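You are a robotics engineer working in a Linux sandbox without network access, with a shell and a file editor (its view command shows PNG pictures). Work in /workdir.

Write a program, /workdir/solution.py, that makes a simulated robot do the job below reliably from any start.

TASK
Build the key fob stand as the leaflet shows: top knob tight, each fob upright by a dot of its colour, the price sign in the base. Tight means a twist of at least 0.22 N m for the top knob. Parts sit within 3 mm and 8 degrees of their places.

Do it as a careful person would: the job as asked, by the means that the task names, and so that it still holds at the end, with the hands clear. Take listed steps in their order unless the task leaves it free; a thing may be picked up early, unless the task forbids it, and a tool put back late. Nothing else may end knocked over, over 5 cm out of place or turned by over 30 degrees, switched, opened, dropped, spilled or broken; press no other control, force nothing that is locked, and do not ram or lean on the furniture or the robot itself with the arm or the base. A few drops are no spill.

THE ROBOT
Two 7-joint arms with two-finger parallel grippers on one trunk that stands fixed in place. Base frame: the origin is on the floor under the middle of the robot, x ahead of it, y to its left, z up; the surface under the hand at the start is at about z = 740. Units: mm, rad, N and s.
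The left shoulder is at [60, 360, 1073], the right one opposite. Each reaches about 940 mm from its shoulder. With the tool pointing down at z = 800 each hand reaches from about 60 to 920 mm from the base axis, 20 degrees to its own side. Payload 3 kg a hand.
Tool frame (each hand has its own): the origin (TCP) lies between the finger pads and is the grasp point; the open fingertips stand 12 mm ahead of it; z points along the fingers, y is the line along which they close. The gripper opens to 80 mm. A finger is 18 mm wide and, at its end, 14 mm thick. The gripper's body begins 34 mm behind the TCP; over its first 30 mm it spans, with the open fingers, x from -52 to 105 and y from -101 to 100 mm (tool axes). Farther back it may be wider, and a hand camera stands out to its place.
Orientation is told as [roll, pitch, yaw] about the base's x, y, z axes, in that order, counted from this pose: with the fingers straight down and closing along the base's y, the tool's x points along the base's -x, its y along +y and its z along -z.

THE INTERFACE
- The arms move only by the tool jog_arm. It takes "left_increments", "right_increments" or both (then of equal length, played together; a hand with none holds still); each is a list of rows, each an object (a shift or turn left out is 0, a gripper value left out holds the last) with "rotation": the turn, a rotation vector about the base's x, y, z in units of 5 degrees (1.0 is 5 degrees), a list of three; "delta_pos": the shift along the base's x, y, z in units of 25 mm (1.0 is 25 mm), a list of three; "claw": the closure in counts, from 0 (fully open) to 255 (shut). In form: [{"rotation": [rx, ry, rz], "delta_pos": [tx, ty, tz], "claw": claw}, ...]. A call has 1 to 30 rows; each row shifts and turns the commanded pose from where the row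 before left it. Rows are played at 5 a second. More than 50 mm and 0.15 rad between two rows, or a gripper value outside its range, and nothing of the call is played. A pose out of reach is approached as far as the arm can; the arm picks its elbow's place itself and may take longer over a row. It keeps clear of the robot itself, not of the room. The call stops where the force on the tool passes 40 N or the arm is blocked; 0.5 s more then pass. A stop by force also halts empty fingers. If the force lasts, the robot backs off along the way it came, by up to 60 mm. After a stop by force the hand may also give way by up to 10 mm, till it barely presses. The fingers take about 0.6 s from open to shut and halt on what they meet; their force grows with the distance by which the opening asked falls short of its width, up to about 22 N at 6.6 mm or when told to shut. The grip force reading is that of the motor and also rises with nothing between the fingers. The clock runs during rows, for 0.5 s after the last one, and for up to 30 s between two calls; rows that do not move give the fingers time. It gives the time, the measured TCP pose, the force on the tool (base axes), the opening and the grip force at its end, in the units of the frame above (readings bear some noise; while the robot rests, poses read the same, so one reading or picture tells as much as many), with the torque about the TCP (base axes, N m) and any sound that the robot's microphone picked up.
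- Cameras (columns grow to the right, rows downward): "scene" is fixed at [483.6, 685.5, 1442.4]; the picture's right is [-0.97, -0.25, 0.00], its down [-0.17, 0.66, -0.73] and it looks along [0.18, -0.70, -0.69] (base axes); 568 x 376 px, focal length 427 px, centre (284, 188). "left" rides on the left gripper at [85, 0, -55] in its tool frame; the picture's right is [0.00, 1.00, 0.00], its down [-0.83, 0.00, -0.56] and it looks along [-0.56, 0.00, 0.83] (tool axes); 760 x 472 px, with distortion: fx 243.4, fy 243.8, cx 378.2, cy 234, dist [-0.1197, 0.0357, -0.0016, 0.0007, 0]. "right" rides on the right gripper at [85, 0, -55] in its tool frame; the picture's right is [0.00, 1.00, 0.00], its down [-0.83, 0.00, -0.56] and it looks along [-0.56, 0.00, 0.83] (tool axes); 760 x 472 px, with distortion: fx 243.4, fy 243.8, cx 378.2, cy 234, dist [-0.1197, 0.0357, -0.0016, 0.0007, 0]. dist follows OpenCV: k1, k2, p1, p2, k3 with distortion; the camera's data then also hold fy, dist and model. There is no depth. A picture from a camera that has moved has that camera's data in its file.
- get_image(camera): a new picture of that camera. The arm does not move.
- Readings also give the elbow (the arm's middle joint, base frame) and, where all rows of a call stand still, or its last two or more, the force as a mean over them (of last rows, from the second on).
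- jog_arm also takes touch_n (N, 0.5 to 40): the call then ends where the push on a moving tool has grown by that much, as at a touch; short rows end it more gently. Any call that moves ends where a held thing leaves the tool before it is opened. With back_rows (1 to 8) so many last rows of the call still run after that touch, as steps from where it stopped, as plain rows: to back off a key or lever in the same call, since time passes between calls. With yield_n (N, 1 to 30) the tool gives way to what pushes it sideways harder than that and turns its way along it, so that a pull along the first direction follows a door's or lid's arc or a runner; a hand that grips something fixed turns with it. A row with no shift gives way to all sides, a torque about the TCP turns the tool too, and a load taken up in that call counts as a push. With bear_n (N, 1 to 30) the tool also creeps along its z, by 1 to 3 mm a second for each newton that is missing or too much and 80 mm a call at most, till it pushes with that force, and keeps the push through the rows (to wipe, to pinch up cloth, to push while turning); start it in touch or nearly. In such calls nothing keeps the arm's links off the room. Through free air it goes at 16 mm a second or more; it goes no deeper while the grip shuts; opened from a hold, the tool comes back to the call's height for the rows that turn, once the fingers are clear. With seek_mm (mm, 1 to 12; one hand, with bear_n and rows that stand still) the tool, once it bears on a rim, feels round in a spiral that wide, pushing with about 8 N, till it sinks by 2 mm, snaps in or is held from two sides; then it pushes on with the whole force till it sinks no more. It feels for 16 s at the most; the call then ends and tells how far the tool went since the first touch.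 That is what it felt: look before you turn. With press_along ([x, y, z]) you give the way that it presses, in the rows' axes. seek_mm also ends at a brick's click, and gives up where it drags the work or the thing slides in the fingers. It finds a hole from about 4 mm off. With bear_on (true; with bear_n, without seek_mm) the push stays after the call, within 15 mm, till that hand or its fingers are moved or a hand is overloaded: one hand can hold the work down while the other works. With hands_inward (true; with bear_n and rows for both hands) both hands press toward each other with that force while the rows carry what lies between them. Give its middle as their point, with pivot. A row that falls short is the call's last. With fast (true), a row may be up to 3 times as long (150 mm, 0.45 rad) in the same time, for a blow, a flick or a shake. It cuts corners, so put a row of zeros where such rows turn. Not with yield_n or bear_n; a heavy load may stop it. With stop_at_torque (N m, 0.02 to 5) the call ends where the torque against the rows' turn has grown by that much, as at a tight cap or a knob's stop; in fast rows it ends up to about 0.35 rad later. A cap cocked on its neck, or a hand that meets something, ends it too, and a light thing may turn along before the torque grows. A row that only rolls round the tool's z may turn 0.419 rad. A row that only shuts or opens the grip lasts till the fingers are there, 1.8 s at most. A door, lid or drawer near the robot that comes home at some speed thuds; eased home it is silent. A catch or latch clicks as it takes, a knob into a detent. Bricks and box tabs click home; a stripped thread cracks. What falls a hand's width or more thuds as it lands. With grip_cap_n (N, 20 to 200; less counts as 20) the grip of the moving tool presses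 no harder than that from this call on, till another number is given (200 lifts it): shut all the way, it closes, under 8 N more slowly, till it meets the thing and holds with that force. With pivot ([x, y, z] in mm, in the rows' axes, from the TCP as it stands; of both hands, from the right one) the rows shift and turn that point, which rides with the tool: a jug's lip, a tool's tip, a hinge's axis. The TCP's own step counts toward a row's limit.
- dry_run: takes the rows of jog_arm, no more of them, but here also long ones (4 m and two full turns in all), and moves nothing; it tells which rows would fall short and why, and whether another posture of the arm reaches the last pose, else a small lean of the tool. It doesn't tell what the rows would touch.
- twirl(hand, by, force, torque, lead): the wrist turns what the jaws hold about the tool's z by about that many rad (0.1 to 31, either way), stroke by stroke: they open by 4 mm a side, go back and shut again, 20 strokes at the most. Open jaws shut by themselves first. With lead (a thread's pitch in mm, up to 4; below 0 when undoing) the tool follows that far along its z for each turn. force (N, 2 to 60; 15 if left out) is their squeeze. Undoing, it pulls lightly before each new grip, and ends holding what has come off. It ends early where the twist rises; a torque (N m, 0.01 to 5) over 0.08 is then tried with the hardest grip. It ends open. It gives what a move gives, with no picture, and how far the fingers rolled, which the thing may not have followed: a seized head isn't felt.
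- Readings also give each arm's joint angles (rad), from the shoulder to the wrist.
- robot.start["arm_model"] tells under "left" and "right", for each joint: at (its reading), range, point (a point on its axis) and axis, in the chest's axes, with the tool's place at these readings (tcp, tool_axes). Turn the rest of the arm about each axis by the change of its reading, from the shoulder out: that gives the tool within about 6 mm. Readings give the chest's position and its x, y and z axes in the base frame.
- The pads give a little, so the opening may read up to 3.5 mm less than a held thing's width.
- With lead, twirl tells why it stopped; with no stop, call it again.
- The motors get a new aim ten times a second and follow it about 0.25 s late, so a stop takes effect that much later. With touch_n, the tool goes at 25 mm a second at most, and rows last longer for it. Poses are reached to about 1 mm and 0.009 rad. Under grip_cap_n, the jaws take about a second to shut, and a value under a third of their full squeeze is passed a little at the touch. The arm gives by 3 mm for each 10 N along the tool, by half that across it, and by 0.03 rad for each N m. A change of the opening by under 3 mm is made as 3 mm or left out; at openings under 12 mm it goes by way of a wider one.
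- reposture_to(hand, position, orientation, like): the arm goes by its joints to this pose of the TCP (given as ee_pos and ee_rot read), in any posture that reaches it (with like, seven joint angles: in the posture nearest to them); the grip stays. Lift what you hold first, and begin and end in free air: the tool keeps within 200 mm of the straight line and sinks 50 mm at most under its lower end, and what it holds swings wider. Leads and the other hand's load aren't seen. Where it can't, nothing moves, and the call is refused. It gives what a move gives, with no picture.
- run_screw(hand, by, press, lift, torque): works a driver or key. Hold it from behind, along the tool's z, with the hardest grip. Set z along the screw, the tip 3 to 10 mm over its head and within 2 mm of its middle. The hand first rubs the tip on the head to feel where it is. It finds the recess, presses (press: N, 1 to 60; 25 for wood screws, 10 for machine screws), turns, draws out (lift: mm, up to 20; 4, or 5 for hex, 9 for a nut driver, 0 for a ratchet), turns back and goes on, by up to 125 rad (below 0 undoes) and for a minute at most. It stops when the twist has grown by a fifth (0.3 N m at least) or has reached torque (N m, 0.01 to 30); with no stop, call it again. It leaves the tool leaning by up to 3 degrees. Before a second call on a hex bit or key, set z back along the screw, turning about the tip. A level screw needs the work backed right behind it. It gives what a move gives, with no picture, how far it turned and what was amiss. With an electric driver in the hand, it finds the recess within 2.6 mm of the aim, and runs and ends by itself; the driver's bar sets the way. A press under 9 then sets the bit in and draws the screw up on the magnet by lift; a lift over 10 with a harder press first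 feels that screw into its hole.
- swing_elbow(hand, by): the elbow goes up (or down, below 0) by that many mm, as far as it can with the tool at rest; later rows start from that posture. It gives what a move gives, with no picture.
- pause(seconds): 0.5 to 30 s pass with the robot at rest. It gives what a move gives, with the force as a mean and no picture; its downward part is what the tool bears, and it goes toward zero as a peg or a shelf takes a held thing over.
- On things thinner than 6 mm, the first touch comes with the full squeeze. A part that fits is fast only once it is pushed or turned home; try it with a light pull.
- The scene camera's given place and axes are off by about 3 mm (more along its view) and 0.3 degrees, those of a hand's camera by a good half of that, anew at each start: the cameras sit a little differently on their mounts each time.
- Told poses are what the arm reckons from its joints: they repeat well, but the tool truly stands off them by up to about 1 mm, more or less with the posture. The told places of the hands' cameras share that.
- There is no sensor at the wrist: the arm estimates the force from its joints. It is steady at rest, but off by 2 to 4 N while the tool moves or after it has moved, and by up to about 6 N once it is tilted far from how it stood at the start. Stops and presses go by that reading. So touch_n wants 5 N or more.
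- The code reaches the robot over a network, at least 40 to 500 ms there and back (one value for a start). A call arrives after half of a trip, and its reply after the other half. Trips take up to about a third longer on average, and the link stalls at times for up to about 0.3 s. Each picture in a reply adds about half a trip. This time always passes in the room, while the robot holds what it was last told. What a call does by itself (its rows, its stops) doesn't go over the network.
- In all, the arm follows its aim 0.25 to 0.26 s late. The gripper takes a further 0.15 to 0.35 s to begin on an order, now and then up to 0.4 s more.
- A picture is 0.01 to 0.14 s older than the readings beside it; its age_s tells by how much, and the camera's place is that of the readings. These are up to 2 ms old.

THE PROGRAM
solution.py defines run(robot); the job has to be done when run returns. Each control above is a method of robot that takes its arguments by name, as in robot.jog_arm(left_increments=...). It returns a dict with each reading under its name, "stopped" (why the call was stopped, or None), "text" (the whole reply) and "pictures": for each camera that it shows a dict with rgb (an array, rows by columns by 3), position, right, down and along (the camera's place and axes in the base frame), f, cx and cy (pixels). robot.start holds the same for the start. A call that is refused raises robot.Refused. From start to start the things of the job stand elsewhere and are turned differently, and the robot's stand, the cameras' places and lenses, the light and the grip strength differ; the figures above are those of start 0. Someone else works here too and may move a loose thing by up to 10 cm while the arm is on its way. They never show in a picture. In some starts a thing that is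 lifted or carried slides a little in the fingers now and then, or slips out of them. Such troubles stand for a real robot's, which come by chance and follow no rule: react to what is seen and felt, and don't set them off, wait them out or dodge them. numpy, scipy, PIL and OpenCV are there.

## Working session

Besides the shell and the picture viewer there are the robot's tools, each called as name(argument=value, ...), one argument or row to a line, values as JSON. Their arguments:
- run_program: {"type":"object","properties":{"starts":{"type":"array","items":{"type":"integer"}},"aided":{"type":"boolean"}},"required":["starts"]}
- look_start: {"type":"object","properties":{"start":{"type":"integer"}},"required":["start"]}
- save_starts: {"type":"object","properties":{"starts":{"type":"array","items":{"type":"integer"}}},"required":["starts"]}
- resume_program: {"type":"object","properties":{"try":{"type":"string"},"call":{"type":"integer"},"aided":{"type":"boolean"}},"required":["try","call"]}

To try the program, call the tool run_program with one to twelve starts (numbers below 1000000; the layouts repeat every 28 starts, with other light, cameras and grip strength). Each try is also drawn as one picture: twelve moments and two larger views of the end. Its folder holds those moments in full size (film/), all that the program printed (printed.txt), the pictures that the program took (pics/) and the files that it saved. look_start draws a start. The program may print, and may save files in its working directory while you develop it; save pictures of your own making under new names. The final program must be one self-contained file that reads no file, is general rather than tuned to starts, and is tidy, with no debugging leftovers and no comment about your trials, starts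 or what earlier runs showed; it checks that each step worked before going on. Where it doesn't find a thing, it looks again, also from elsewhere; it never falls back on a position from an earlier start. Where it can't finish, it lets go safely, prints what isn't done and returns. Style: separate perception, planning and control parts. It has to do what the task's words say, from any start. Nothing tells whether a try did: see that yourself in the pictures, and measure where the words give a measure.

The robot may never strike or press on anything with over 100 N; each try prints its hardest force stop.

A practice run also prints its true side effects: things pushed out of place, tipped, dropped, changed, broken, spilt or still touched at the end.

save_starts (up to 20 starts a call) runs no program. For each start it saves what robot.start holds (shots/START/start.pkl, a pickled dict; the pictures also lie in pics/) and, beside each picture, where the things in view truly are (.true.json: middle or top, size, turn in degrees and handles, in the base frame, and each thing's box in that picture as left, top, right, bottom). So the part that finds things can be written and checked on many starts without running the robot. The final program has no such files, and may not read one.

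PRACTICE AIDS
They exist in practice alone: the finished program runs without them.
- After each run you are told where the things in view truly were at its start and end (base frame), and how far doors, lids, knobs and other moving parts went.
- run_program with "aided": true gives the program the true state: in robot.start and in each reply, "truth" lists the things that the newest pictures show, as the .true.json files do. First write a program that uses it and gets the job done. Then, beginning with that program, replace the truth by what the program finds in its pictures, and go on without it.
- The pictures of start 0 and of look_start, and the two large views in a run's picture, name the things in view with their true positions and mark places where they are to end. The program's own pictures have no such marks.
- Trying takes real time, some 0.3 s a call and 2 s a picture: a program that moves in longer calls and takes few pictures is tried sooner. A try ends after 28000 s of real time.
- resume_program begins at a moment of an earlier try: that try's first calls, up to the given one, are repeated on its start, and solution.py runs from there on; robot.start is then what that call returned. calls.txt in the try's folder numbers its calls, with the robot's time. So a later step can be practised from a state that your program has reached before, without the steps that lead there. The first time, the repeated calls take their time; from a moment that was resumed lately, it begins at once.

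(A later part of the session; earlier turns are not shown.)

run_program(
  starts=[224,225,226,227,228,229,230,231,232,233,234,235],
)

```text
start 224: the program ran to its end; ended at 1075 s after 492 calls; force stops 0; side effects: none; picture: runs/069_start224/film.png
truly, at the start (base frame, mm): stand base middle [710.0, -51.0, 847.0], turned -104.0 degrees; short sleeve middle [552.0, -41.0, 750.0], turned -76.0 degrees; long sleeve middle [588.0, 247.0, 767.0], turned -62.0 degrees; orange sleeve middle [688.0, 358.0, 762.0], turned -148.0 degrees; large tier middle [770.0, 176.0, 755.0], turned -16.0 degrees; small tier middle [770.0, -241.0, 755.0], turned -121.0 degrees; red key fob middle [528.0, -184.0, 778.0], turned -104.0 degrees; blue key fob middle [514.0, -244.0, 778.0], turned -104.0 degrees; red key fob middle [567.0, -194.0, 778.0], turned -104.0 degrees; blue key fob middle [552.0, -254.0, 778.0], turned -104.0 degrees; red key fob middle [606.0, -203.0, 778.0], turned -104.0 degrees; blue key fob middle [591.0, -263.0, 778.0], turned -104.0 degrees; red key fob middle [645.0, -213.0, 778.0], turned -104.0 degrees; blue key fob middle [630.0, -273.0, 778.0], turned -104.0 degrees; green key fob middle [499.0, -305.0, 778.0], turned -104.0 degrees; green key fob middle [538.0, -314.0, 778.0], turned -104.0 degrees
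truly, at the end (base frame, mm): stand base middle [711.0, -31.0, 847.0], turned -104.0 degrees; long sleeve middle [741.0, -39.0, 841.0], turned -58.0 degrees; orange sleeve middle [741.0, -38.0, 920.0], turned -177.0 degrees; large tier middle [741.0, -38.0, 799.0], turned -14.0 degrees; small tier middle [741.0, -38.0, 883.0], turned -104.0 degrees; red key fob middle [759.0, 36.0, 822.0], turned 167.0 degrees; blue key fob middle [780.0, -103.0, 822.0], turned 31.0 degrees; red key fob middle [667.0, -20.0, 822.0], turned -104.0 degrees; blue key fob middle [676.0, -77.0, 822.0], turned -59.0 degrees; red key fob middle [723.0, -112.0, 822.0], turned 166.0 degrees; blue key fob middle [806.0, 1.0, 822.0], turned -59.0 degrees; red key fob middle [815.0, -57.0, 822.0], turned -104.0 degrees; blue key fob middle [701.0, 27.0, 822.0], turned 31.0 degrees; green key fob middle [779.0, -48.0, 906.0], turned 76.0 degrees; green key fob middle [750.0, 1.0, 906.0], turned 166.0 degrees; green key fob middle [702.0, -29.0, 906.0], turned 76.0 degrees
[492] The key fob stand is built.
calls 492 pics 81 sim 1074.7 real 1083 heard [39, 61]

start 225: the program ran to its end; ended at 1269 s after 487 calls; force stops 0; side effects: none; picture: runs/069_start225/film.png
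truly, at the start (base frame, mm): stand base middle [718.0, 57.0, 847.0], turned -85.0 degrees; short sleeve middle [518.0, 119.0, 750.0], turned -52.0 degrees; long sleeve middle [507.0, 262.0, 767.0], turned -116.0 degrees; orange sleeve middle [574.0, 364.0, 762.0], turned 0.0 degrees; large tier middle [734.0, 283.0, 755.0], turned 105.0 degrees; small tier middle [776.0, -113.0, 755.0], turned -68.0 degrees; red key fob middle [564.0, -150.0, 778.0], turned -82.0 degrees; blue key fob middle [573.0, -212.0, 778.0], turned -82.0 degrees; red key fob middle [604.0, -145.0, 778.0], turned -82.0 degrees; blue key fob middle [612.0, -206.0, 778.0], turned -82.0 degrees; red key fob middle [643.0, -139.0, 778.0], turned -82.0 degrees; blue key fob middle [652.0, -200.0, 778.0], turned -82.0 degrees; red key fob middle [683.0, -133.0, 778.0], turned -82.0 degrees; blue key fob middle [692.0, -195.0, 778.0], turned -82.0 degrees; green key fob middle [581.0, -273.0, 778.0], turned -82.0 degrees; green key fob middle [621.0, -267.0, 778.0], turned -82.0 degrees
truly, at the end (base frame, mm): stand base middle [697.0, 39.0, 847.0], turned 18.0 degrees; long sleeve middle [688.0, 67.0, 841.0], turned -8.0 degrees; orange sleeve middle [688.0, 67.0, 920.0], turned 107.0 degrees; large tier middle [688.0, 67.0, 799.0], turned -162.0 degrees; small tier middle [688.0, 67.0, 883.0], turned 18.0 degrees; red key fob middle [616.0, 43.0, 822.0], turned -72.0 degrees; blue key fob middle [654.0, -1.0, 822.0], turned -26.0 degrees; red key fob middle [760.0, 91.0, 822.0], turned -72.0 degrees; blue key fob middle [755.0, 32.0, 822.0], turned -117.0 degrees; red key fob middle [712.0, -6.0, 822.0], turned -162.0 degrees; blue key fob middle [722.0, 134.0, 822.0], turned -27.0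 degrees; red key fob middle [664.0, 139.0, 822.0], turned 18.0 degrees; blue key fob middle [620.0, 101.0, 822.0], turned 63.0 degrees; green key fob middle [726.0, 80.0, 906.0], turned 108.0 degrees; green key fob middle [650.0, 54.0, 906.0], turned 108.0 degrees; green key fob middle [675.0, 105.0, 906.0], turned 18.0 degrees
[487] The key fob stand is built.
calls 487 pics 81 sim 1268.9 real 1177 heard [38, 57]

start 226: the program ran to its end; ended at 1312 s after 594 calls; force stops 0; side effects: none; picture: runs/069_start226/film.png
truly, at the start (base frame, mm): stand base middle [709.0, 96.0, 847.0], turned -101.0 degrees; short sleeve middle [623.0, 316.0, 750.0], turned -36.0 degrees; long sleeve middle [665.0, 433.0, 767.0], turned -40.0 degrees; orange sleeve middle [536.0, 102.0, 762.0], turned 149.0 degrees; large tier middle [846.0, 415.0, 755.0], turned -121.0 degrees; small tier middle [786.0, -87.0, 755.0], turned -89.0 degrees; red key fob middle [558.0, -79.0, 778.0], turned -94.0 degrees; blue key fob middle [553.0, -141.0, 778.0], turned -94.0 degrees; red key fob middle [598.0, -82.0, 778.0], turned -94.0 degrees; blue key fob middle [593.0, -144.0, 778.0], turned -94.0 degrees; red key fob middle [638.0, -85.0, 778.0], turned -94.0 degrees; blue key fob middle [633.0, -147.0, 778.0], turned -94.0 degrees; red key fob middle [678.0, -89.0, 778.0], turned -94.0 degrees; blue key fob middle [673.0, -150.0, 778.0], turned -94.0 degrees; green key fob middle [548.0, -203.0, 778.0], turned -94.0 degrees; green key fob middle [588.0, -206.0, 778.0], turned -94.0 degrees
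truly, at the end (base frame, mm): stand base middle [674.0, 85.0, 847.0], turned 35.0 degrees; long sleeve middle [658.0, 109.0, 841.0], turned 98.0 degrees; orange sleeve middle [658.0, 110.0, 920.0], turned -70.0 degrees; large tier middle [657.0, 110.0, 799.0], turned 34.0 degrees; small tier middle [658.0, 109.0, 883.0], turned 124.0 degrees; red key fob middle [595.0, 67.0, 822.0], turned -56.0 degrees; blue key fob middle [644.0, 35.0, 822.0], turned -11.0 degrees; red key fob middle [720.0, 153.0, 822.0], turned -56.0 degrees; blue key fob middle [671.0, 185.0, 822.0], turned -11.0 degrees; red key fob middle [700.0, 47.0, 822.0], turned -145.0 degrees; blue key fob middle [732.0, 95.0, 822.0], turned -101.0 degrees; red key fob middle [614.0, 173.0, 822.0], turned 35.0 degrees; blue key fob middle [582.0, 123.0, 822.0], turned 80.0 degrees; green key fob middle [691.0, 131.0, 906.0], turned 124.0 degrees; green key fob middle [625.0, 86.0, 906.0], turned -56.0 degrees; green key fob middle [680.0, 77.0, 906.0], turned 34.0 degrees
[105] small tier is not where it was.
[206] red fob has slipped from the fingers.
[594] The key fob stand is built.
calls 594 pics 92 sim 1312.0 real 1266 heard [37, 58]

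start 227: the program ran to its end; ended at 1176 s after 526 calls; force stops 0; side effects: none; picture: runs/069_start227/film.png
truly, at the start (base frame, mm): stand base middle [674.0, -111.0, 847.0], turned -93.0 degrees; short sleeve middle [698.0, 306.0, 750.0], turned 176.0 degrees; long sleeve middle [508.0, -76.0, 767.0], turned -50.0 degrees; orange sleeve middle [548.0, 163.0, 762.0], turned -111.0 degrees; large tier middle [696.0, 99.0, 755.0], turned -19.0 degrees; small tier middle [776.0, -295.0, 755.0], turned -94.0 degrees; red key fob middle [530.0, -263.0, 778.0], turned -94.0 degrees; blue key fob middle [525.0, -325.0, 778.0], turned -94.0 degrees; red key fob middle [570.0, -266.0, 778.0], turned -94.0 degrees; blue key fob middle [565.0, -328.0, 778.0], turned -94.0 degrees; red key fob middle [610.0, -269.0, 778.0], turned -94.0 degrees; blue key fob middle [605.0, -331.0, 778.0], turned -94.0 degrees; red key fob middle [649.0, -272.0, 778.0], turned -94.0 degrees; blue key fob middle [645.0, -334.0, 778.0], turned -94.0 degrees; green key fob middle [520.0, -387.0, 778.0], turned -94.0 degrees; green key fob middle [560.0, -390.0, 778.0], turned -94.0 degrees
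truly, at the end (base frame, mm): stand base middle [677.0, -97.0, 847.0], turned -33.0 degrees; long sleeve middle [693.0, -72.0, 841.0], turned -4.0 degrees; orange sleeve middle [693.0, -72.0, 920.0], turned -54.0 degrees; large tier middle [693.0, -72.0, 799.0], turned 57.0 degrees; small tier middle [693.0, -72.0, 883.0], turned -32.0 degrees; red key fob middle [629.0, -31.0, 822.0], turned -122.0 degrees; blue key fob middle [767.0, -56.0, 822.0], turned 102.0 degrees; red key fob middle [652.0, -136.0, 822.0], turned -33.0 degrees; blue key fob middle [676.0, 2.0, 822.0], turned 12.0 degrees; red key fob middle [757.0, -113.0, 822.0], turned -123.0 degrees; blue key fob middle [709.0, -147.0, 822.0], turned -168.0 degrees; red key fob middle [734.0, -8.0, 822.0], turned -32.0 degrees; blue key fob middle [619.0, -89.0, 822.0], turned 103.0 degrees; green key fob middle [659.0, -51.0, 906.0], turned -122.0 degrees; green key fob middle [671.0, -106.0, 906.0], turned 148.0 degrees; green key fob middle [715.0, -38.0, 906.0], turned -32.0 degrees
[87] long sleeve has slipped from the fingers.
[526] The key fob stand is built.
calls 526 pics 84 sim 1175.5 real 1154 heard [48, 74]

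start 228: the program ran to its end; ended at 1354 s after 550 calls; force stops 0; side effects: none; picture: runs/069_start228/film.png
truly, at the start (base frame, mm): stand base middle [745.0, 139.0, 847.0], turned -125.0 degrees; short sleeve middle [607.0, 387.0, 750.0], turned 144.0 degrees; long sleeve middle [622.0, 316.0, 767.0], turned 110.0 degrees; orange sleeve middle [563.0, 71.0, 762.0], turned 125.0 degrees; large tier middle [785.0, 428.0, 755.0], turned 78.0 degrees; small tier middle [838.0, -64.0, 755.0], turned -163.0 degrees; red key fob middle [611.0, -89.0, 778.0], turned -84.0 degrees; blue key fob middle [617.0, -150.0, 778.0], turned -84.0 degrees; red key fob middle [651.0, -85.0, 778.0], turned -84.0 degrees; blue key fob middle [657.0, -146.0, 778.0], turned -84.0 degrees; red key fob middle [691.0, -81.0, 778.0], turned -84.0 degrees; blue key fob middle [697.0, -142.0, 778.0], turned -84.0 degrees; red key fob middle [731.0, -76.0, 778.0], turned -84.0 degrees; blue key fob middle [737.0, -138.0, 778.0], turned -84.0 degrees; green key fob middle [624.0, -212.0, 778.0], turned -84.0 degrees; green key fob middle [664.0, -208.0, 778.0], turned -84.0 degrees
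truly, at the end (base frame, mm): stand base middle [688.0, 92.0, 847.0], turned 40.0 degrees; long sleeve middle [668.0, 116.0, 841.0], turned -91.0 degrees; orange sleeve middle [669.0, 115.0, 920.0], turned -80.0 degrees; large tier middle [669.0, 115.0, 799.0], turned -139.0 degrees; small tier middle [669.0, 115.0, 883.0], turned 41.0 degrees; red key fob middle [726.0, 165.0, 822.0], turned 131.0 degrees; blue key fob middle [745.0, 109.0, 822.0], turned 86.0 degrees; red key fob middle [719.0, 57.0, 822.0], turned 41.0 degrees; blue key fob middle [675.0, 191.0, 822.0], turned -4.0 degrees; red key fob middle [619.0, 173.0, 822.0], turned -140.0 degrees; blue key fob middle [593.0, 120.0, 822.0], turned 86.0 degrees; red key fob middle [611.0, 65.0, 822.0], turned -50.0 degrees; blue key fob middle [663.0, 40.0, 822.0], turned 175.0 degrees; green key fob middle [699.0, 141.0, 906.0], turned 130.0 degrees; green key fob middle [639.0, 89.0, 906.0], turned -49.0 degrees; green key fob middle [695.0, 85.0, 906.0], turned -139.0 degrees
[123] orange sleeve has slipped from the fingers.
[160] orange sleeve is not to be seen.
[550] The key fob stand is built.
calls 550 pics 92 sim 1354.2 real 1266 heard [37, 63]

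start 229: the program ran to its end; ended at 1382 s after 626 calls; force stops 0; side effects: none; picture: runs/069_start229/film.png
truly, at the start (base frame, mm): stand base middle [816.0, -79.0, 847.0], turned -101.0 degrees; short sleeve middle [683.0, -11.0, 750.0], turned -109.0 degrees; long sleeve middle [807.0, 309.0, 767.0], turned -42.0 degrees; orange sleeve middle [655.0, -121.0, 762.0], turned -128.0 degrees; large tier middle [906.0, 130.0, 755.0], turned -170.0 degrees; small tier middle [877.0, -255.0, 755.0], turned -172.0 degrees; red key fob middle [666.0, -230.0, 778.0], turned -99.0 degrees; blue key fob middle [656.0, -291.0, 778.0], turned -99.0 degrees; red key fob middle [705.0, -236.0, 778.0], turned -99.0 degrees; blue key fob middle [695.0, -297.0, 778.0], turned -99.0 degrees; red key fob middle [745.0, -243.0, 778.0], turned -99.0 degrees; blue key fob middle [735.0, -304.0, 778.0], turned -99.0 degrees; red key fob middle [784.0, -249.0, 778.0], turned -99.0 degrees; blue key fob middle [774.0, -310.0, 778.0], turned -99.0 degrees; green key fob middle [646.0, -352.0, 778.0], turned -99.0 degrees; green key fob middle [685.0, -359.0, 778.0], turned -99.0 degrees
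truly, at the end (base frame, mm): stand base middle [736.0, -42.0, 847.0], turned -103.0 degrees; long sleeve middle [766.0, -49.0, 841.0], turned -116.0 degrees; orange sleeve middle [766.0, -49.0, 920.0], turned -122.0 degrees; large tier middle [766.0, -49.0, 799.0], turned 167.0 degrees; small tier middle [766.0, -48.0, 883.0], turned 166.0 degrees; red key fob middle [784.0, 25.0, 822.0], turned 167.0 degrees; blue key fob middle [701.0, -89.0, 822.0], turned 121.0 degrees; red key fob middle [748.0, -123.0, 822.0], turned 167.0 degrees; blue key fob middle [806.0, -114.0, 822.0], turned -148.0 degrees; red key fob middle [692.0, -32.0, 822.0], turned 77.0 degrees; blue key fob middle [726.0, 16.0, 822.0], turned 32.0 degrees; red key fob middle [840.0, -67.0, 822.0], turned 77.0 degrees; blue key fob middle [830.0, -9.0, 822.0], turned 122.0 degrees; green key fob middle [775.0, -10.0, 906.0], turned 166.0 degrees; green key fob middle [804.0, -59.0, 906.0], turned -104.0 degrees; green key fob middle [756.0, -88.0, 906.0], turned 166.0 degrees
[150] orange sleeve has slipped from the fingers.
[331] blue fob has slipped from the fingers.
[351] right arm has not got to its aim (out of reach).
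[580] holder is not where it was.
[626] The key fob stand is built.
calls 626 pics 104 sim 1382.0 real 1328 heard [40, 95]

start 230: the program ran to its end; ended at 1389 s after 596 calls; force stops 1, the hardest at 40 N; side effects: none; picture: runs/069_start230/film.png
truly, at the start (base frame, mm): stand base middle [759.0, 83.0, 847.0], turned -97.0 degrees; short sleeve middle [657.0, 229.0, 750.0], turned -155.0 degrees; long sleeve middle [914.0, 144.0, 767.0], turned 80.0 degrees; orange sleeve middle [584.0, 25.0, 762.0], turned 164.0 degrees; large tier middle [763.0, 379.0, 755.0], turned -87.0 degrees; small tier middle [842.0, -92.0, 755.0], turned -167.0 degrees; red key fob middle [610.0, -100.0, 778.0], turned -87.0 degrees; blue key fob middle [613.0, -162.0, 778.0], turned -87.0 degrees; red key fob middle [650.0, -98.0, 778.0], turned -87.0 degrees; blue key fob middle [653.0, -160.0, 778.0], turned -87.0 degrees; red key fob middle [690.0, -96.0, 778.0], turned -87.0 degrees; blue key fob middle [693.0, -158.0, 778.0], turned -87.0 degrees; red key fob middle [730.0, -94.0, 778.0], turned -87.0 degrees; blue key fob middle [733.0, -156.0, 778.0], turned -87.0 degrees; green key fob middle [616.0, -224.0, 778.0], turned -87.0 degrees; green key fob middle [656.0, -222.0, 778.0], turned -87.0 degrees
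truly, at the end (base frame, mm): stand base middle [682.0, 111.0, 847.0], turned 22.0 degrees; long sleeve middle [671.0, 139.0, 841.0], turned -124.0 degrees; orange sleeve middle [671.0, 140.0, 920.0], turned -83.0 degrees; large tier middle [671.0, 139.0, 799.0], turned 22.0 degrees; small tier middle [671.0, 139.0, 883.0], turned 22.0 degrees; red key fob middle [600.0, 110.0, 822.0], turned -68.0 degrees; blue key fob middle [601.0, 168.0, 822.0], turned -113.0 degrees; red key fob middle [741.0, 167.0, 822.0], turned -68.0 degrees; blue key fob middle [641.0, 69.0, 822.0], turned -23.0 degrees; red key fob middle [642.0, 209.0, 822.0], turned -159.0 degrees; blue key fob middle [741.0, 109.0, 822.0], turned -113.0 degrees; red key fob middle [700.0, 69.0, 822.0], turned 22.0 degrees; blue key fob middle [700.0, 209.0, 822.0], turned -23.0 degrees; green key fob middle [634.0, 124.0, 906.0], turned -67.0 degrees; green key fob middle [708.0, 155.0, 906.0], turned -68.0 degrees; green key fob middle [686.0, 102.0, 906.0], turned -158.0 degrees
[151] orange sleeve has slipped from the fingers.
[206] knob is not where it was.
[596] The key fob stand is built.
calls 596 pics 95 sim 1388.8 real 1407 heard [39, 60]

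start 231: the program ran to its end; ended at 1198 s after 529 calls; force stops 0; side effects: none; picture: runs/069_start231/film.png
truly, at the start (base frame, mm): stand base middle [677.0, 181.0, 847.0], turned -64.0 degrees; short sleeve middle [527.0, 73.0, 750.0], turned 137.0 degrees; long sleeve middle [506.0, 318.0, 767.0], turned -113.0 degrees; orange sleeve middle [430.0, 385.0, 762.0], turned -177.0 degrees; large tier middle [656.0, 476.0, 755.0], turned -106.0 degrees; small tier middle [843.0, 7.0, 755.0], turned -6.0 degrees; red key fob middle [587.0, -61.0, 778.0], turned -75.0 degrees; blue key fob middle [603.0, -121.0, 778.0], turned -75.0 degrees; red key fob middle [626.0, -51.0, 778.0], turned -75.0 degrees; blue key fob middle [641.0, -111.0, 778.0], turned -75.0 degrees; red key fob middle [664.0, -41.0, 778.0], turned -75.0 degrees; blue key fob middle [680.0, -101.0, 778.0], turned -75.0 degrees; red key fob middle [703.0, -31.0, 778.0], turned -75.0 degrees; blue key fob middle [719.0, -91.0, 778.0], turned -75.0 degrees; green key fob middle [619.0, -181.0, 778.0], turned -75.0 degrees; green key fob middle [657.0, -171.0, 778.0], turned -75.0 degrees
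truly, at the end (base frame, mm): stand base middle [596.0, 139.0, 847.0], turned -63.0 degrees; long sleeve middle [622.0, 153.0, 841.0], turned -115.0 degrees; orange sleeve middle [622.0, 153.0, 920.0], turned -178.0 degrees; large tier middle [622.0, 153.0, 799.0], turned -63.0 degrees; small tier middle [623.0, 153.0, 883.0], turned 27.0 degrees; red key fob middle [587.0, 220.0, 822.0], turned -153.0 degrees; blue key fob middle [645.0, 225.0, 822.0], turned 162.0 degrees; red key fob middle [554.0, 118.0, 822.0], turned 117.0 degrees; blue key fob middle [550.0, 176.0, 822.0], turned 72.0 degrees; red key fob middle [690.0, 187.0, 822.0], turned 116.0 degrees; blue key fob middle [694.0, 129.0, 822.0], turned 72.0 degrees; red key fob middle [657.0, 85.0, 822.0], turned 27.0 degrees; blue key fob middle [598.0, 80.0, 822.0], turned -18.0 degrees; green key fob middle [604.0, 189.0, 906.0], turned -153.0 degrees; green key fob middle [587.0, 135.0, 906.0], turned -63.0 degrees; green key fob middle [659.0, 171.0, 906.0], turned 117.0 degrees
[27] short sleeve is not where it was.
[258] red fob has slipped from the fingers.
[529] The key fob stand is built.
calls 529 pics 87 sim 1197.8 real 1111 heard [49, 70]

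start 232: the program ran to its end; ended at 1344 s after 729 calls; force stops 0; side effects: none; picture: runs/069_start232/film.png
truly, at the start (base frame, mm): stand base middle [767.0, -10.0, 847.0], turned -93.0 degrees; short sleeve middle [593.0, -47.0, 750.0], turned 86.0 degrees; long sleeve middle [618.0, 67.0, 767.0], turned -37.0 degrees; orange sleeve middle [677.0, 170.0, 762.0], turned -14.0 degrees; large tier middle [846.0, 207.0, 755.0], turned 82.0 degrees; small tier middle [894.0, -218.0, 755.0], turned 10.0 degrees; red key fob middle [608.0, -167.0, 778.0], turned -98.0 degrees; blue key fob middle [599.0, -228.0, 778.0], turned -98.0 degrees; red key fob middle [647.0, -172.0, 778.0], turned -98.0 degrees; blue key fob middle [639.0, -234.0, 778.0], turned -98.0 degrees; red key fob middle [687.0, -178.0, 778.0], turned -98.0 degrees; blue key fob middle [678.0, -239.0, 778.0], turned -98.0 degrees; red key fob middle [727.0, -183.0, 778.0], turned -98.0 degrees; blue key fob middle [718.0, -245.0, 778.0], turned -98.0 degrees; green key fob middle [591.0, -289.0, 778.0], turned -98.0 degrees; green key fob middle [630.0, -295.0, 778.0], turned -98.0 degrees
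truly, at the end (base frame, mm): stand base middle [721.0, -9.0, 847.0], turned 27.0 degrees; long sleeve middle [708.0, 18.0, 841.0], turned 20.0 degrees; orange sleeve middle [708.0, 18.0, 920.0], turned 103.0 degrees; large tier middle [708.0, 18.0, 799.0], turned -153.0 degrees; small tier middle [708.0, 17.0, 883.0], turned 116.0 degrees; red key fob middle [640.0, -17.0, 822.0], turned -63.0 degrees; blue key fob middle [684.0, -54.0, 822.0], turned -17.0 degrees; red key fob middle [776.0, 52.0, 822.0], turned -63.0 degrees; blue key fob middle [731.0, 90.0, 822.0], turned -18.0 degrees; red key fob middle [674.0, 86.0, 822.0], turned 27.0 degrees; blue key fob middle [780.0, -6.0, 822.0], turned -108.0 degrees; red key fob middle [743.0, -50.0, 822.0], turned -153.0 degrees; blue key fob middle [636.0, 42.0, 822.0], turned 72.0 degrees; green key fob middle [744.0, 35.0, 906.0], turned 117.0 degrees; green key fob middle [691.0, 53.0, 906.0], turned 26.0 degrees; green key fob middle [672.0, 0.0, 906.0], turned 116.0 degrees
[250] red fob has left its place.
[634] sign does not go into its place.
[693] blue fob has left its place.
[729] The key fob stand is built.
calls 729 pics 102 sim 1344.1 real 1457 heard [37, 65]

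start 233: the program ran to its end; ended at 1256 s after 612 calls; force stops 0; side effects: none; picture: runs/069_start233/film.png
truly, at the start (base frame, mm): stand base middle [726.0, -56.0, 847.0], turned -100.0 degrees; short sleeve middle [575.0, 98.0, 750.0], turned -51.0 degrees; long sleeve middle [854.0, 60.0, 767.0], turned -64.0 degrees; orange sleeve middle [615.0, 240.0, 762.0], turned -22.0 degrees; large tier middle [827.0, 234.0, 755.0], turned -35.0 degrees; small tier middle [762.0, -245.0, 755.0], turned -8.0 degrees; red key fob middle [537.0, -202.0, 778.0], turned -105.0 degrees; blue key fob middle [521.0, -262.0, 778.0], turned -105.0 degrees; red key fob middle [576.0, -213.0, 778.0], turned -105.0 degrees; blue key fob middle [560.0, -273.0, 778.0], turned -105.0 degrees; red key fob middle [614.0, -223.0, 778.0], turned -105.0 degrees; blue key fob middle [598.0, -283.0, 778.0], turned -105.0 degrees; red key fob middle [653.0, -233.0, 778.0], turned -105.0 degrees; blue key fob middle [637.0, -293.0, 778.0], turned -105.0 degrees; green key fob middle [505.0, -322.0, 778.0], turned -105.0 degrees; green key fob middle [544.0, -332.0, 778.0], turned -105.0 degrees
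truly, at the end (base frame, mm): stand base middle [710.0, -44.0, 847.0], turned -115.0 degrees; long sleeve middle [736.0, -56.0, 841.0], turned -89.0 degrees; orange sleeve middle [736.0, -56.0, 920.0], turned -31.0 degrees; large tier middle [737.0, -56.0, 799.0], turned -25.0 degrees; small tier middle [737.0, -56.0, 883.0], turned -25.0 degrees; red key fob middle [769.0, 13.0, 822.0], turned 156.0 degrees; blue key fob middle [764.0, -127.0, 822.0], turned 20.0 degrees; red key fob middle [705.0, -125.0, 822.0], turned 155.0 degrees; blue key fob middle [666.0, -82.0, 822.0], turned -69.0 degrees; red key fob middle [668.0, -24.0, 822.0], turned -115.0 degrees; blue key fob middle [809.0, -29.0, 822.0], turned -70.0 degrees; red key fob middle [806.0, -87.0, 822.0], turned -115.0 degrees; blue key fob middle [711.0, 16.0, 822.0], turned 20.0 degrees; green key fob middle [773.0, -73.0, 906.0], turned 65.0 degrees; green key fob middle [754.0, -19.0, 906.0], turned 155.0 degrees; green key fob middle [701.0, -39.0, 906.0], turned 65.0 degrees
[98] small tier is not where it was.
[322] blue fob has slipped from the fingers.
[527] sign has slipped from the fingers.
[612] The key fob stand is built.
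calls 612 pics 98 sim 1255.6 real 1214 heard [38, 69]

start 234: the program ran to its end; ended at 1275 s after 608 calls; force stops 0; side effects: none; picture: runs/069_start234/film.png
truly, at the start (base frame, mm): stand base middle [859.0, 67.0, 847.0], turned -107.0 degrees; short sleeve middle [647.0, 448.0, 750.0], turned -8.0 degrees; long sleeve middle [675.0, -64.0, 767.0], turned -6.0 degrees; orange sleeve middle [680.0, 78.0, 762.0], turned -28.0 degrees; large tier middle [826.0, 340.0, 755.0], turned 122.0 degrees; small tier middle [910.0, -126.0, 755.0], turned -76.0 degrees; red key fob middle [681.0, -130.0, 778.0], turned -88.0 degrees; blue key fob middle [683.0, -192.0, 778.0], turned -88.0 degrees; red key fob middle [721.0, -129.0, 778.0], turned -88.0 degrees; blue key fob middle [723.0, -191.0, 778.0], turned -88.0 degrees; red key fob middle [761.0, -127.0, 778.0], turned -88.0 degrees; blue key fob middle [763.0, -189.0, 778.0], turned -88.0 degrees; red key fob middle [801.0, -126.0, 778.0], turned -88.0 degrees; blue key fob middle [803.0, -188.0, 778.0], turned -88.0 degrees; green key fob middle [685.0, -254.0, 778.0], turned -88.0 degrees; green key fob middle [725.0, -253.0, 778.0], turned -88.0 degrees
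truly, at the end (base frame, mm): stand base middle [710.0, 71.0, 847.0], turned -92.0 degrees; long sleeve middle [740.0, 70.0, 841.0], turned 123.0 degrees; orange sleeve middle [740.0, 70.0, 920.0], turned -19.0 degrees; large tier middle [740.0, 70.0, 799.0], turned 88.0 degrees; small tier middle [740.0, 70.0, 883.0], turned -92.0 degrees; red key fob middle [737.0, -5.0, 822.0], turned -3.0 degrees; blue key fob middle [792.0, 14.0, 822.0], turned 43.0 degrees; red key fob middle [664.0, 73.0, 822.0], turned -93.0 degrees; blue key fob middle [684.0, 19.0, 822.0], turned 132.0 degrees; red key fob middle [744.0, 146.0, 822.0], turned 178.0 degrees; blue key fob middle [689.0, 126.0, 822.0], turned -138.0 degrees; red key fob middle [816.0, 67.0, 822.0], turned 87.0 degrees; blue key fob middle [797.0, 121.0, 822.0], turned 133.0 degrees; green key fob middle [742.0, 110.0, 906.0], turned 178.0 degrees; green key fob middle [780.0, 68.0, 906.0], turned -92.0 degrees; green key fob middle [701.0, 71.0, 906.0], turned -92.0 degrees
[171] small tier is not where it was.
[557] sign has slipped from the fingers.
[608] The key fob stand is built.
calls 608 pics 92 sim 1275.0 real 1309 heard [49, 70]

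start 235: the program ran to its end; ended at 1114 s after 498 calls; force stops 0; side effects: none; picture: runs/069_start235/film.png
truly, at the start (base frame, mm): stand base middle [738.0, 17.0, 847.0], turned 130.0 degrees; short sleeve middle [550.0, 107.0, 750.0], turned 2.0 degrees; long sleeve middle [542.0, 197.0, 767.0], turned 139.0 degrees; orange sleeve middle [577.0, 335.0, 762.0], turned -133.0 degrees; large tier middle [850.0, 268.0, 755.0], turned 72.0 degrees; small tier middle [776.0, -199.0, 755.0], turned -175.0 degrees; red key fob middle [552.0, -173.0, 778.0], turned -95.0 degrees; blue key fob middle [547.0, -235.0, 778.0], turned -95.0 degrees; red key fob middle [592.0, -176.0, 778.0], turned -95.0 degrees; blue key fob middle [587.0, -238.0, 778.0], turned -95.0 degrees; red key fob middle [631.0, -180.0, 778.0], turned -95.0 degrees; blue key fob middle [627.0, -241.0, 778.0], turned -95.0 degrees; red key fob middle [671.0, -183.0, 778.0], turned -95.0 degrees; blue key fob middle [666.0, -244.0, 778.0], turned -95.0 degrees; green key fob middle [542.0, -297.0, 778.0], turned -95.0 degrees; green key fob middle [582.0, -300.0, 778.0], turned -95.0 degrees
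truly, at the end (base frame, mm): stand base middle [698.0, -16.0, 847.0], turned 8.0 degrees; long sleeve middle [694.0, 14.0, 841.0], turned 11.0 degrees; orange sleeve middle [694.0, 14.0, 920.0], turned 68.0 degrees; large tier middle [694.0, 14.0, 799.0], turned -83.0 degrees; small tier middle [694.0, 14.0, 883.0], turned 98.0 degrees; red key fob middle [684.0, 89.0, 822.0], turned -172.0 degrees; blue key fob middle [648.0, -47.0, 822.0], turned -38.0 degrees; red key fob middle [619.0, 4.0, 822.0], turned 97.0 degrees; blue key fob middle [754.0, -33.0, 822.0], turned -127.0 degrees; red key fob middle [770.0, 23.0, 822.0], turned -82.0 degrees; blue key fob middle [633.0, 60.0, 822.0], turned 53.0 degrees; red key fob middle [704.0, -62.0, 822.0], turned -173.0 degrees; blue key fob middle [740.0, 74.0, 822.0], turned -37.0 degrees; green key fob middle [733.0, 20.0, 906.0], turned 98.0 degrees; green key fob middle [688.0, 53.0, 906.0], turned 8.0 degrees; green key fob middle [699.0, -25.0, 906.0], turned -173.0 degrees
[498] The key fob stand is built.
calls 498 pics 81 sim 1113.5 real 1100 heard [37]
```

```bash
cd /workdir && ls && diff -r src src_069 && echo same; wc -l src/*; ls runs | tail -14
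```

```text
data
dev
pics
runs
runs_mock
shots
solution.py
src
src_028
src_031
src_041
src_044
src_046
src_048
src_051
src_053
src_055
src_058
src_059
src_060
src_061
src_069
start0
tmp
same
   385 src/a_model.py
   643 src/b_perception.py
   783 src/c_planning.py
   201 src/d_control.py
   476 src/e_job.py
  2488 total
mock2
mock20
mock21
mock22
mock23
mock24
mock26
mock3
mock4
mock5
mock6
mock7
mock8
mock9
```

```bash
cd /workdir && cat runs/069_start232/printed.txt | tail -40; W=200 dev/lg 069_start232 240 275 | grep -v " dry " | cut -c1-200 | head -70
```

```text
[250] red fob has left its place.
[634] sign does not go into its place.
[693] blue fob has left its place.
[729] The key fob stand is built.
calls 729 pics 102 sim 1344.1 real 1457 heard [37, 65]
241 jog r 11 {t6.0} [619.9 -7.2 825.3] [-0.2 -27.2 -3.7] F [1.1 1.7 -0.9] Tz -0.08 w 27.2 STOP 11  touch
243 jog r 2 {t6.0} [619.7 -7.4 825.2] [-0.1 -27.2 -3.8] F [0.4 0.9 -0.8] Tz -0.02 w 27.2 STOP 2  touch
243 = feel [619.8 -7.7 821.9 0 -27.3 -3.7] -> 3.31
246 fit sits red fob pic 42 [621. -7.3 785.1 -0.2 -0.4 176.4] d [0.47 0.42 -2.18 0.18 0.37 0.14] sup 0.84 pres 0.88
246 fit missing red fob pic 42 [701.3 63.3 785.9 0 -0.2 -91.7] d [0 0.2 -1.3 -0.24 0.02 2.09] sup 0.86 pres 0.92
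246 fit missing red fob pic 42 [691. -89.2 786.1 0 0.7 -96.1] d [-0.28 -0.69 -1.09 0.47 -0.14 -2.32] sup 0.89 pres 0.81
246 fit missing red fob pic 42 [621. -7.3 785.1 -0.2 -0.4 176.4] d [0.47 0.42 -2.18 0.18 0.37 0.14] sup 0.84 pres 0.88
246 = choose -> None
246 = choose -> None
246 = stand_goal red fob -> [705.7 17.8 740. 0. 0. -63.5]
247 > shift_stand right H([0.5 -0.5 219.] z[0. 0. -1.] w36+14) [705.7 17.8 740. 0. 0. -63.5]
250 fit refine base pic 43 [695.7 -12.8 738.5 -0.1 -0.1 -3.8] d [-0.01 -0.61 -0.56 -0.12 -0.13 -0.29] sup 0.83 pres 0.84
250 fit missing red fob pic 43 [690.6 -89. 786.1 0.2 -0.1 -93.6] d [-0.15 -0.1 -0.92 -0.01 -0.06 0.46] sup 0.43 pres 0.84
250 PRINT Trying again, as the red fob has left its place.
250 > find base
257 search base pic 45 2 True [695.3 -12.9 847.5] z [-0.0, -0.0, 1.0] xz 0.00 None
257 > find red fob
263 search red fob pic 47 2 True [690.5 -89.4 821.4] z [-0.0, -0.0, 1.0] xz -0.00 large tier
263 = choose -> None
263 = choose -> None
263 = stand_goal red fob -> [705.4 17.1 740. 0. 0. -63.6]
264 > shift_stand right H([0. 0 219.] z[0. 0. -1.] w36+14) [705.4 17.1 740. 0. 0. -63.6]
267 fit refine base pic 48 [695.9 -12.7 738.4 -0.1 -0.1 -3.8] d [0.51 0.12 -1.56 -0.11 -0.14 -0.17] sup 0.83 pres 0.74
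267 fit missing red fob pic 48 [691.1 -89.2 784.7 0 0.1 -93.9] d [0.36 -0.03 -1.28 0.17 0.18 -1.02] sup 0.81 pres 0.88
269 = feel [695.9 -12.7 957.4 0. 0. 103.5] -> -0.43
273 = feel [704.9 16.8 954. 0.1 -0.2 43.7] -> 2.57
```

```bash
cd /workdir && W=200 dev/lg 069_start232 590 730 | grep -v " dry \|missing" | cut -c1-190 | head -110
```

```text
592 jog r 9 {t6.0} [755.3 -82.8 805.] [0. -8.3 117.6] F [0.6 0.2 -0.9] Tz -0.03 w 49.3 STOP 4  touch
594 jog r 9 {t6.0} [754.6 -83.3 805.3] [0.1 -7.8 117.2] F [-0.4 1. 0.1] Tz -0.01 w 49.3 STOP 3  touch
594 = feel [754.9 -83.1 781.7 0.1 -8.1 117.1] -> 23.60
597 fit refine base pic 85 [707.2 18.6 739.1 0.1 -0.1 116.8] d [-0.19 0.13 0.14 0.03 0.14 0.08] sup 0.72 pres 0.96
597 fit grip_seen sign pic 85 [760.7 -88.5 778.3 0.3 10.2 -64.] d [0.02 -0.11 0.02 0.1 0. -0.07] sup 0.78 pres 
597 fit grip_seen sign pic 85 [760.7 -88.4 778.3 0.2 10.2 -64.1] d [-0.04 -0.09 -0.02 0.08 0 -0.11] sup 0.79 pres 
599 jog r 11 {t6.0} [761. -81.2 804.8] [0.1 -8. 117.2] F [0.1 1.2 1.] Tz -0.01 w 49.3 STOP 6  touch
601 jog r 9 {t6.0} [760.9 -81.2 804.8] [-0.1 -8.3 117.3] F [-0.1 1.8 0.2] Tz -0.05 w 49.3 STOP 4  touch
601 = feel [760.4 -81.9 781.6 0.2 -8. 117.2] -> 23.20
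604 jog r 9 {t6.0} [758.9 -78.1 805.4] [0.4 -8.1 117.2] F [0.2 0.3 0.] Tz 0.02 w 49.3 STOP 4  touch
604 = feel [758.6 -78.4 781.6 0.2 -8. 117.2] -> 23.80
607 jog r 10 {t6.0} [755.4 -79.6 805.5] [0.1 -8.3 117.3] F [-0.5 -0.4 -0.5] Tz -0.05 w 49.3 STOP 4  touch
609 jog r 9 {t6.0} [755.6 -80.3 805.7] [0. -7.9 117.3] F [0.4 1.2 -0.9] Tz 0.04 w 49.3 STOP 4  touch
609 = feel [755. -80.2 781.6 0.2 -8. 117.2] -> 24.10
612 jog r 10 {t6.0} [757.1 -83.8 805.2] [0.2 -7.9 117.3] F [0.7 1.3 0.6] Tz 0.03 w 49.3 STOP 4  touch
614 jog r 9 {t6.0} [757.2 -83.4 805.] [0.2 -7.9 117.4] F [0.2 1. -0.1] Tz -0.02 w 49.3 STOP 3  touch
614 = feel [756.8 -83.8 781.6 0.2 -8. 117.2] -> 23.40
617 jog r 10 {t6.0} [759.8 -84.2 805.] [0.2 -7.9 117.4] F [-1. 0.5 1.2] Tz 0.12 w 49.3 STOP 4  touch
619 jog r 9 {t6.0} [759.6 -84.4 805.] [0.2 -7.9 117.4] F [-0.7 0.7 0.4] Tz 0.09 w 49.3 STOP 3  touch
619 = feel [759.5 -84.6 781.6 0.2 -8. 117.2] -> 23.40
622 jog r 9 {t6.0} [755.8 -77.3 805.8] [0.3 -8.1 117.1] F [-0.3 0.6 1.3] Tz 0.10 w 49.3 STOP 3  touch
622 = feel [755.9 -77.5 781.6 0.2 -8. 117.2] -> 24.20
625 jog r 10 {t6.0} [762.2 -79.1 804.9] [0. -8.4 117.1] F [-0.2 0.8 0.8] Tz -0.04 w 49.3 STOP 5  touch
627 jog r 9 {t6.0} [762.3 -78.9 805.] [0.2 -8.4 117.1] F [0.4 0. 1.4] Tz 0.14 w 49.3 STOP 4  touch
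627 = feel [761.8 -79. 781.6 0.2 -8. 117.2] -> 23.40
630 jog r 10 {t6.0} [754.1 -83.3 805.3] [0. -8.1 117.2] F [-0.7 0.6 -0.5] Tz 0.10 w 49.3 STOP 5  touch
632 jog r 9 {t6.0} [754.4 -83.3 805.1] [0.1 -8.1 117.3] F [-0.5 1.5 0.7] Tz 0.07 w 49.3 STOP 4  touch
632 = feel [753.6 -83.1 781.6 0.2 -8. 117.2] -> 23.50
634 PRINT Trying again, as the sign does not go into its place.
636 fit refine holder pic 86 [804.3 -317.1 739.4 0. 0 172.7] d [-0.45 0.06 0.56 -0.04 0.04 1.] sup 0.77 pres 0.87
636 fit grip_seen sign pic 86 [804.6 -317.3 768.6 -0.1 9.4 172.] d [0.49 -0.09 1.43 -0.02 -0.52 0.06] sup 0.72 pres 
636 fit grip_seen sign pic 86 [805. -317.2 767.8 -0.1 3.7 171.8] d [0.08 -0.2 0.63 0 -6.23 -0.16] sup 0.80 pres 
638 jog r 10 {t6.0} [811.9 -317.6 785.8] [0.2 -8.7 -6.6] F [-0.3 0.8 -0.3] Tz -0.02 w 49.3 STOP 8  touch
640 jog r 6 {t6.0} [812.1 -317.8 785.6] [0.2 -8.6 -6.6] F [0.2 0.9 -1.1] Tz -0.03 w 49.3 STOP 3  touch
640 = feel [811.5 -317.9 772.3 0.2 -8.5 -6.4] -> 13.32
643 jog r 6 {t6.0} [811.6 -317.8 781.6] [0.2 -8.4 -6.7] F [0.3 1.8 -0.6] Tz -0.05 w 49.3 STOP 5  touch
645 jog r 4 {t6.0} [811.1 -318.2 780.4] [0.2 -8.5 -6.9] F [0.8 1. -3.] Tz -0.27 w 49.3 STOP 4  touch
645 = feel [810.6 -317.8 772.3 0.2 -8.5 -6.4] -> 8.12
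647 > find sign
654 search sign pic 88 2 True [800.6 -317.2 758.7] z [-0.0, 0.0, 1.0] xz 0.00 holder
656 = choose -> T(right sign c12.4 pick[800.6 -317.2 772.7 0 -18. -7.8] place[760.5 -86.8 784.9 0. -18. 116.8] drop0)
659 fit refine holder pic 89 [804.6 -317.2 739.4 0.1 -0.2 171.3] d [0.32 -0.08 0.05 -0.06 0.17 -1.33] sup 0.65 pres 0.94
659 fit refine sign pic 89 [801.8 -317. 738.5 0 0.1 -9.1] d [0.9 0.24 -0.19 0.01 0. 0.01] sup 0.59 pres 0.94
662 = feel [801.8 -317. 772.5 0. -18. -9.1] -> 0.46
666 fit refine base pic 90 [707.5 18.2 738.6 0.1 0.3 116.9] d [0.31 -0.35 -0.53 -0.26 -0.07 0.06] sup 0.71 pres 0.99
666 fit grip_seen sign pic 90 [758.8 -84.6 782.7 0. -0.7 116.7] d [-1.78 -0.42 5.05 -0.05 0.58 0.1] sup 0.68 pres 
666 fit grip_seen sign pic 90 [758.3 -83.5 782.9 0. -9.7 116.9] d [-2.91 -0.38 5.24 -0.08 9.55 0.34] sup 0.82 pres 
668 jog r 12 {t6.0} [762.3 -88.2 792.4] [-0.2 -17.1 117.] F [-0.5 1.1 -0.6] Tz 0.03 w 50.0 STOP 9  touch
670 jog r 6 {t6.0} [762.6 -88.7 791.7] [-0.2 -17.1 116.9] F [-0.5 0.4 -1.2] Tz 0.04 w 50.0 STOP 3  touch
670 = feel [761.9 -88.3 777.1 -0.1 -17.2 116.8] -> 14.61
673 jog r 7 {t6.0} [761.1 -87.4 792.4] [-0.2 -17.1 117.] F [-0.9 0.5 0.3] Tz -0.05 w 50.0 STOP 4  touch
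675 jog r 6 {t6.0} [761.3 -87.3 792.3] [0. -17.5 116.9] F [-0.4 1.3 1.1] Tz 0.15 w 50.0 STOP 3  touch
675 = feel [761.5 -87.4 777.1 -0.1 -17.2 116.8] -> 15.21
678 jog r 7 {t6.0} [762.3 -88.9 784.8] [-0.1 -17.2 116.1] F [0. -0.3 -2.] Tz -0.27 w 50.0 STOP 6  touch
680 jog r 4 {t6.0} [762.5 -88.6 786.8] [-0.1 -17.2 116.5] F [-0.7 1.6 -0.7] Tz -0.29 w 50.0 STOP 3  touch
680 = feel [762.4 -89.2 777.1 -0.1 -17.2 116.8] -> 9.71
683 fit sits sign pic 91 [761. -87.2 751.7 -0.1 -0.4 117.1] d [0.16 -0.3 0.57 0.43 0.12 0.18] sup 0.78 pres 1.00
683 > inspect
693 PRINT Trying again, as the blue fob has left its place.
693 > find base
699 search base pic 95 2 True [708.2 16.5 847.5] z [-0.0, 0.0, 1.0] xz -0.00 None
699 > find blue fob
708 search blue fob pic 97 2 True [684. -53.9 819.5] z [-0.0, 0.0, 1.0] xz 0.00 large tier
708 > inspect
727 > finish
729 PRINT The key fob stand is built.
```

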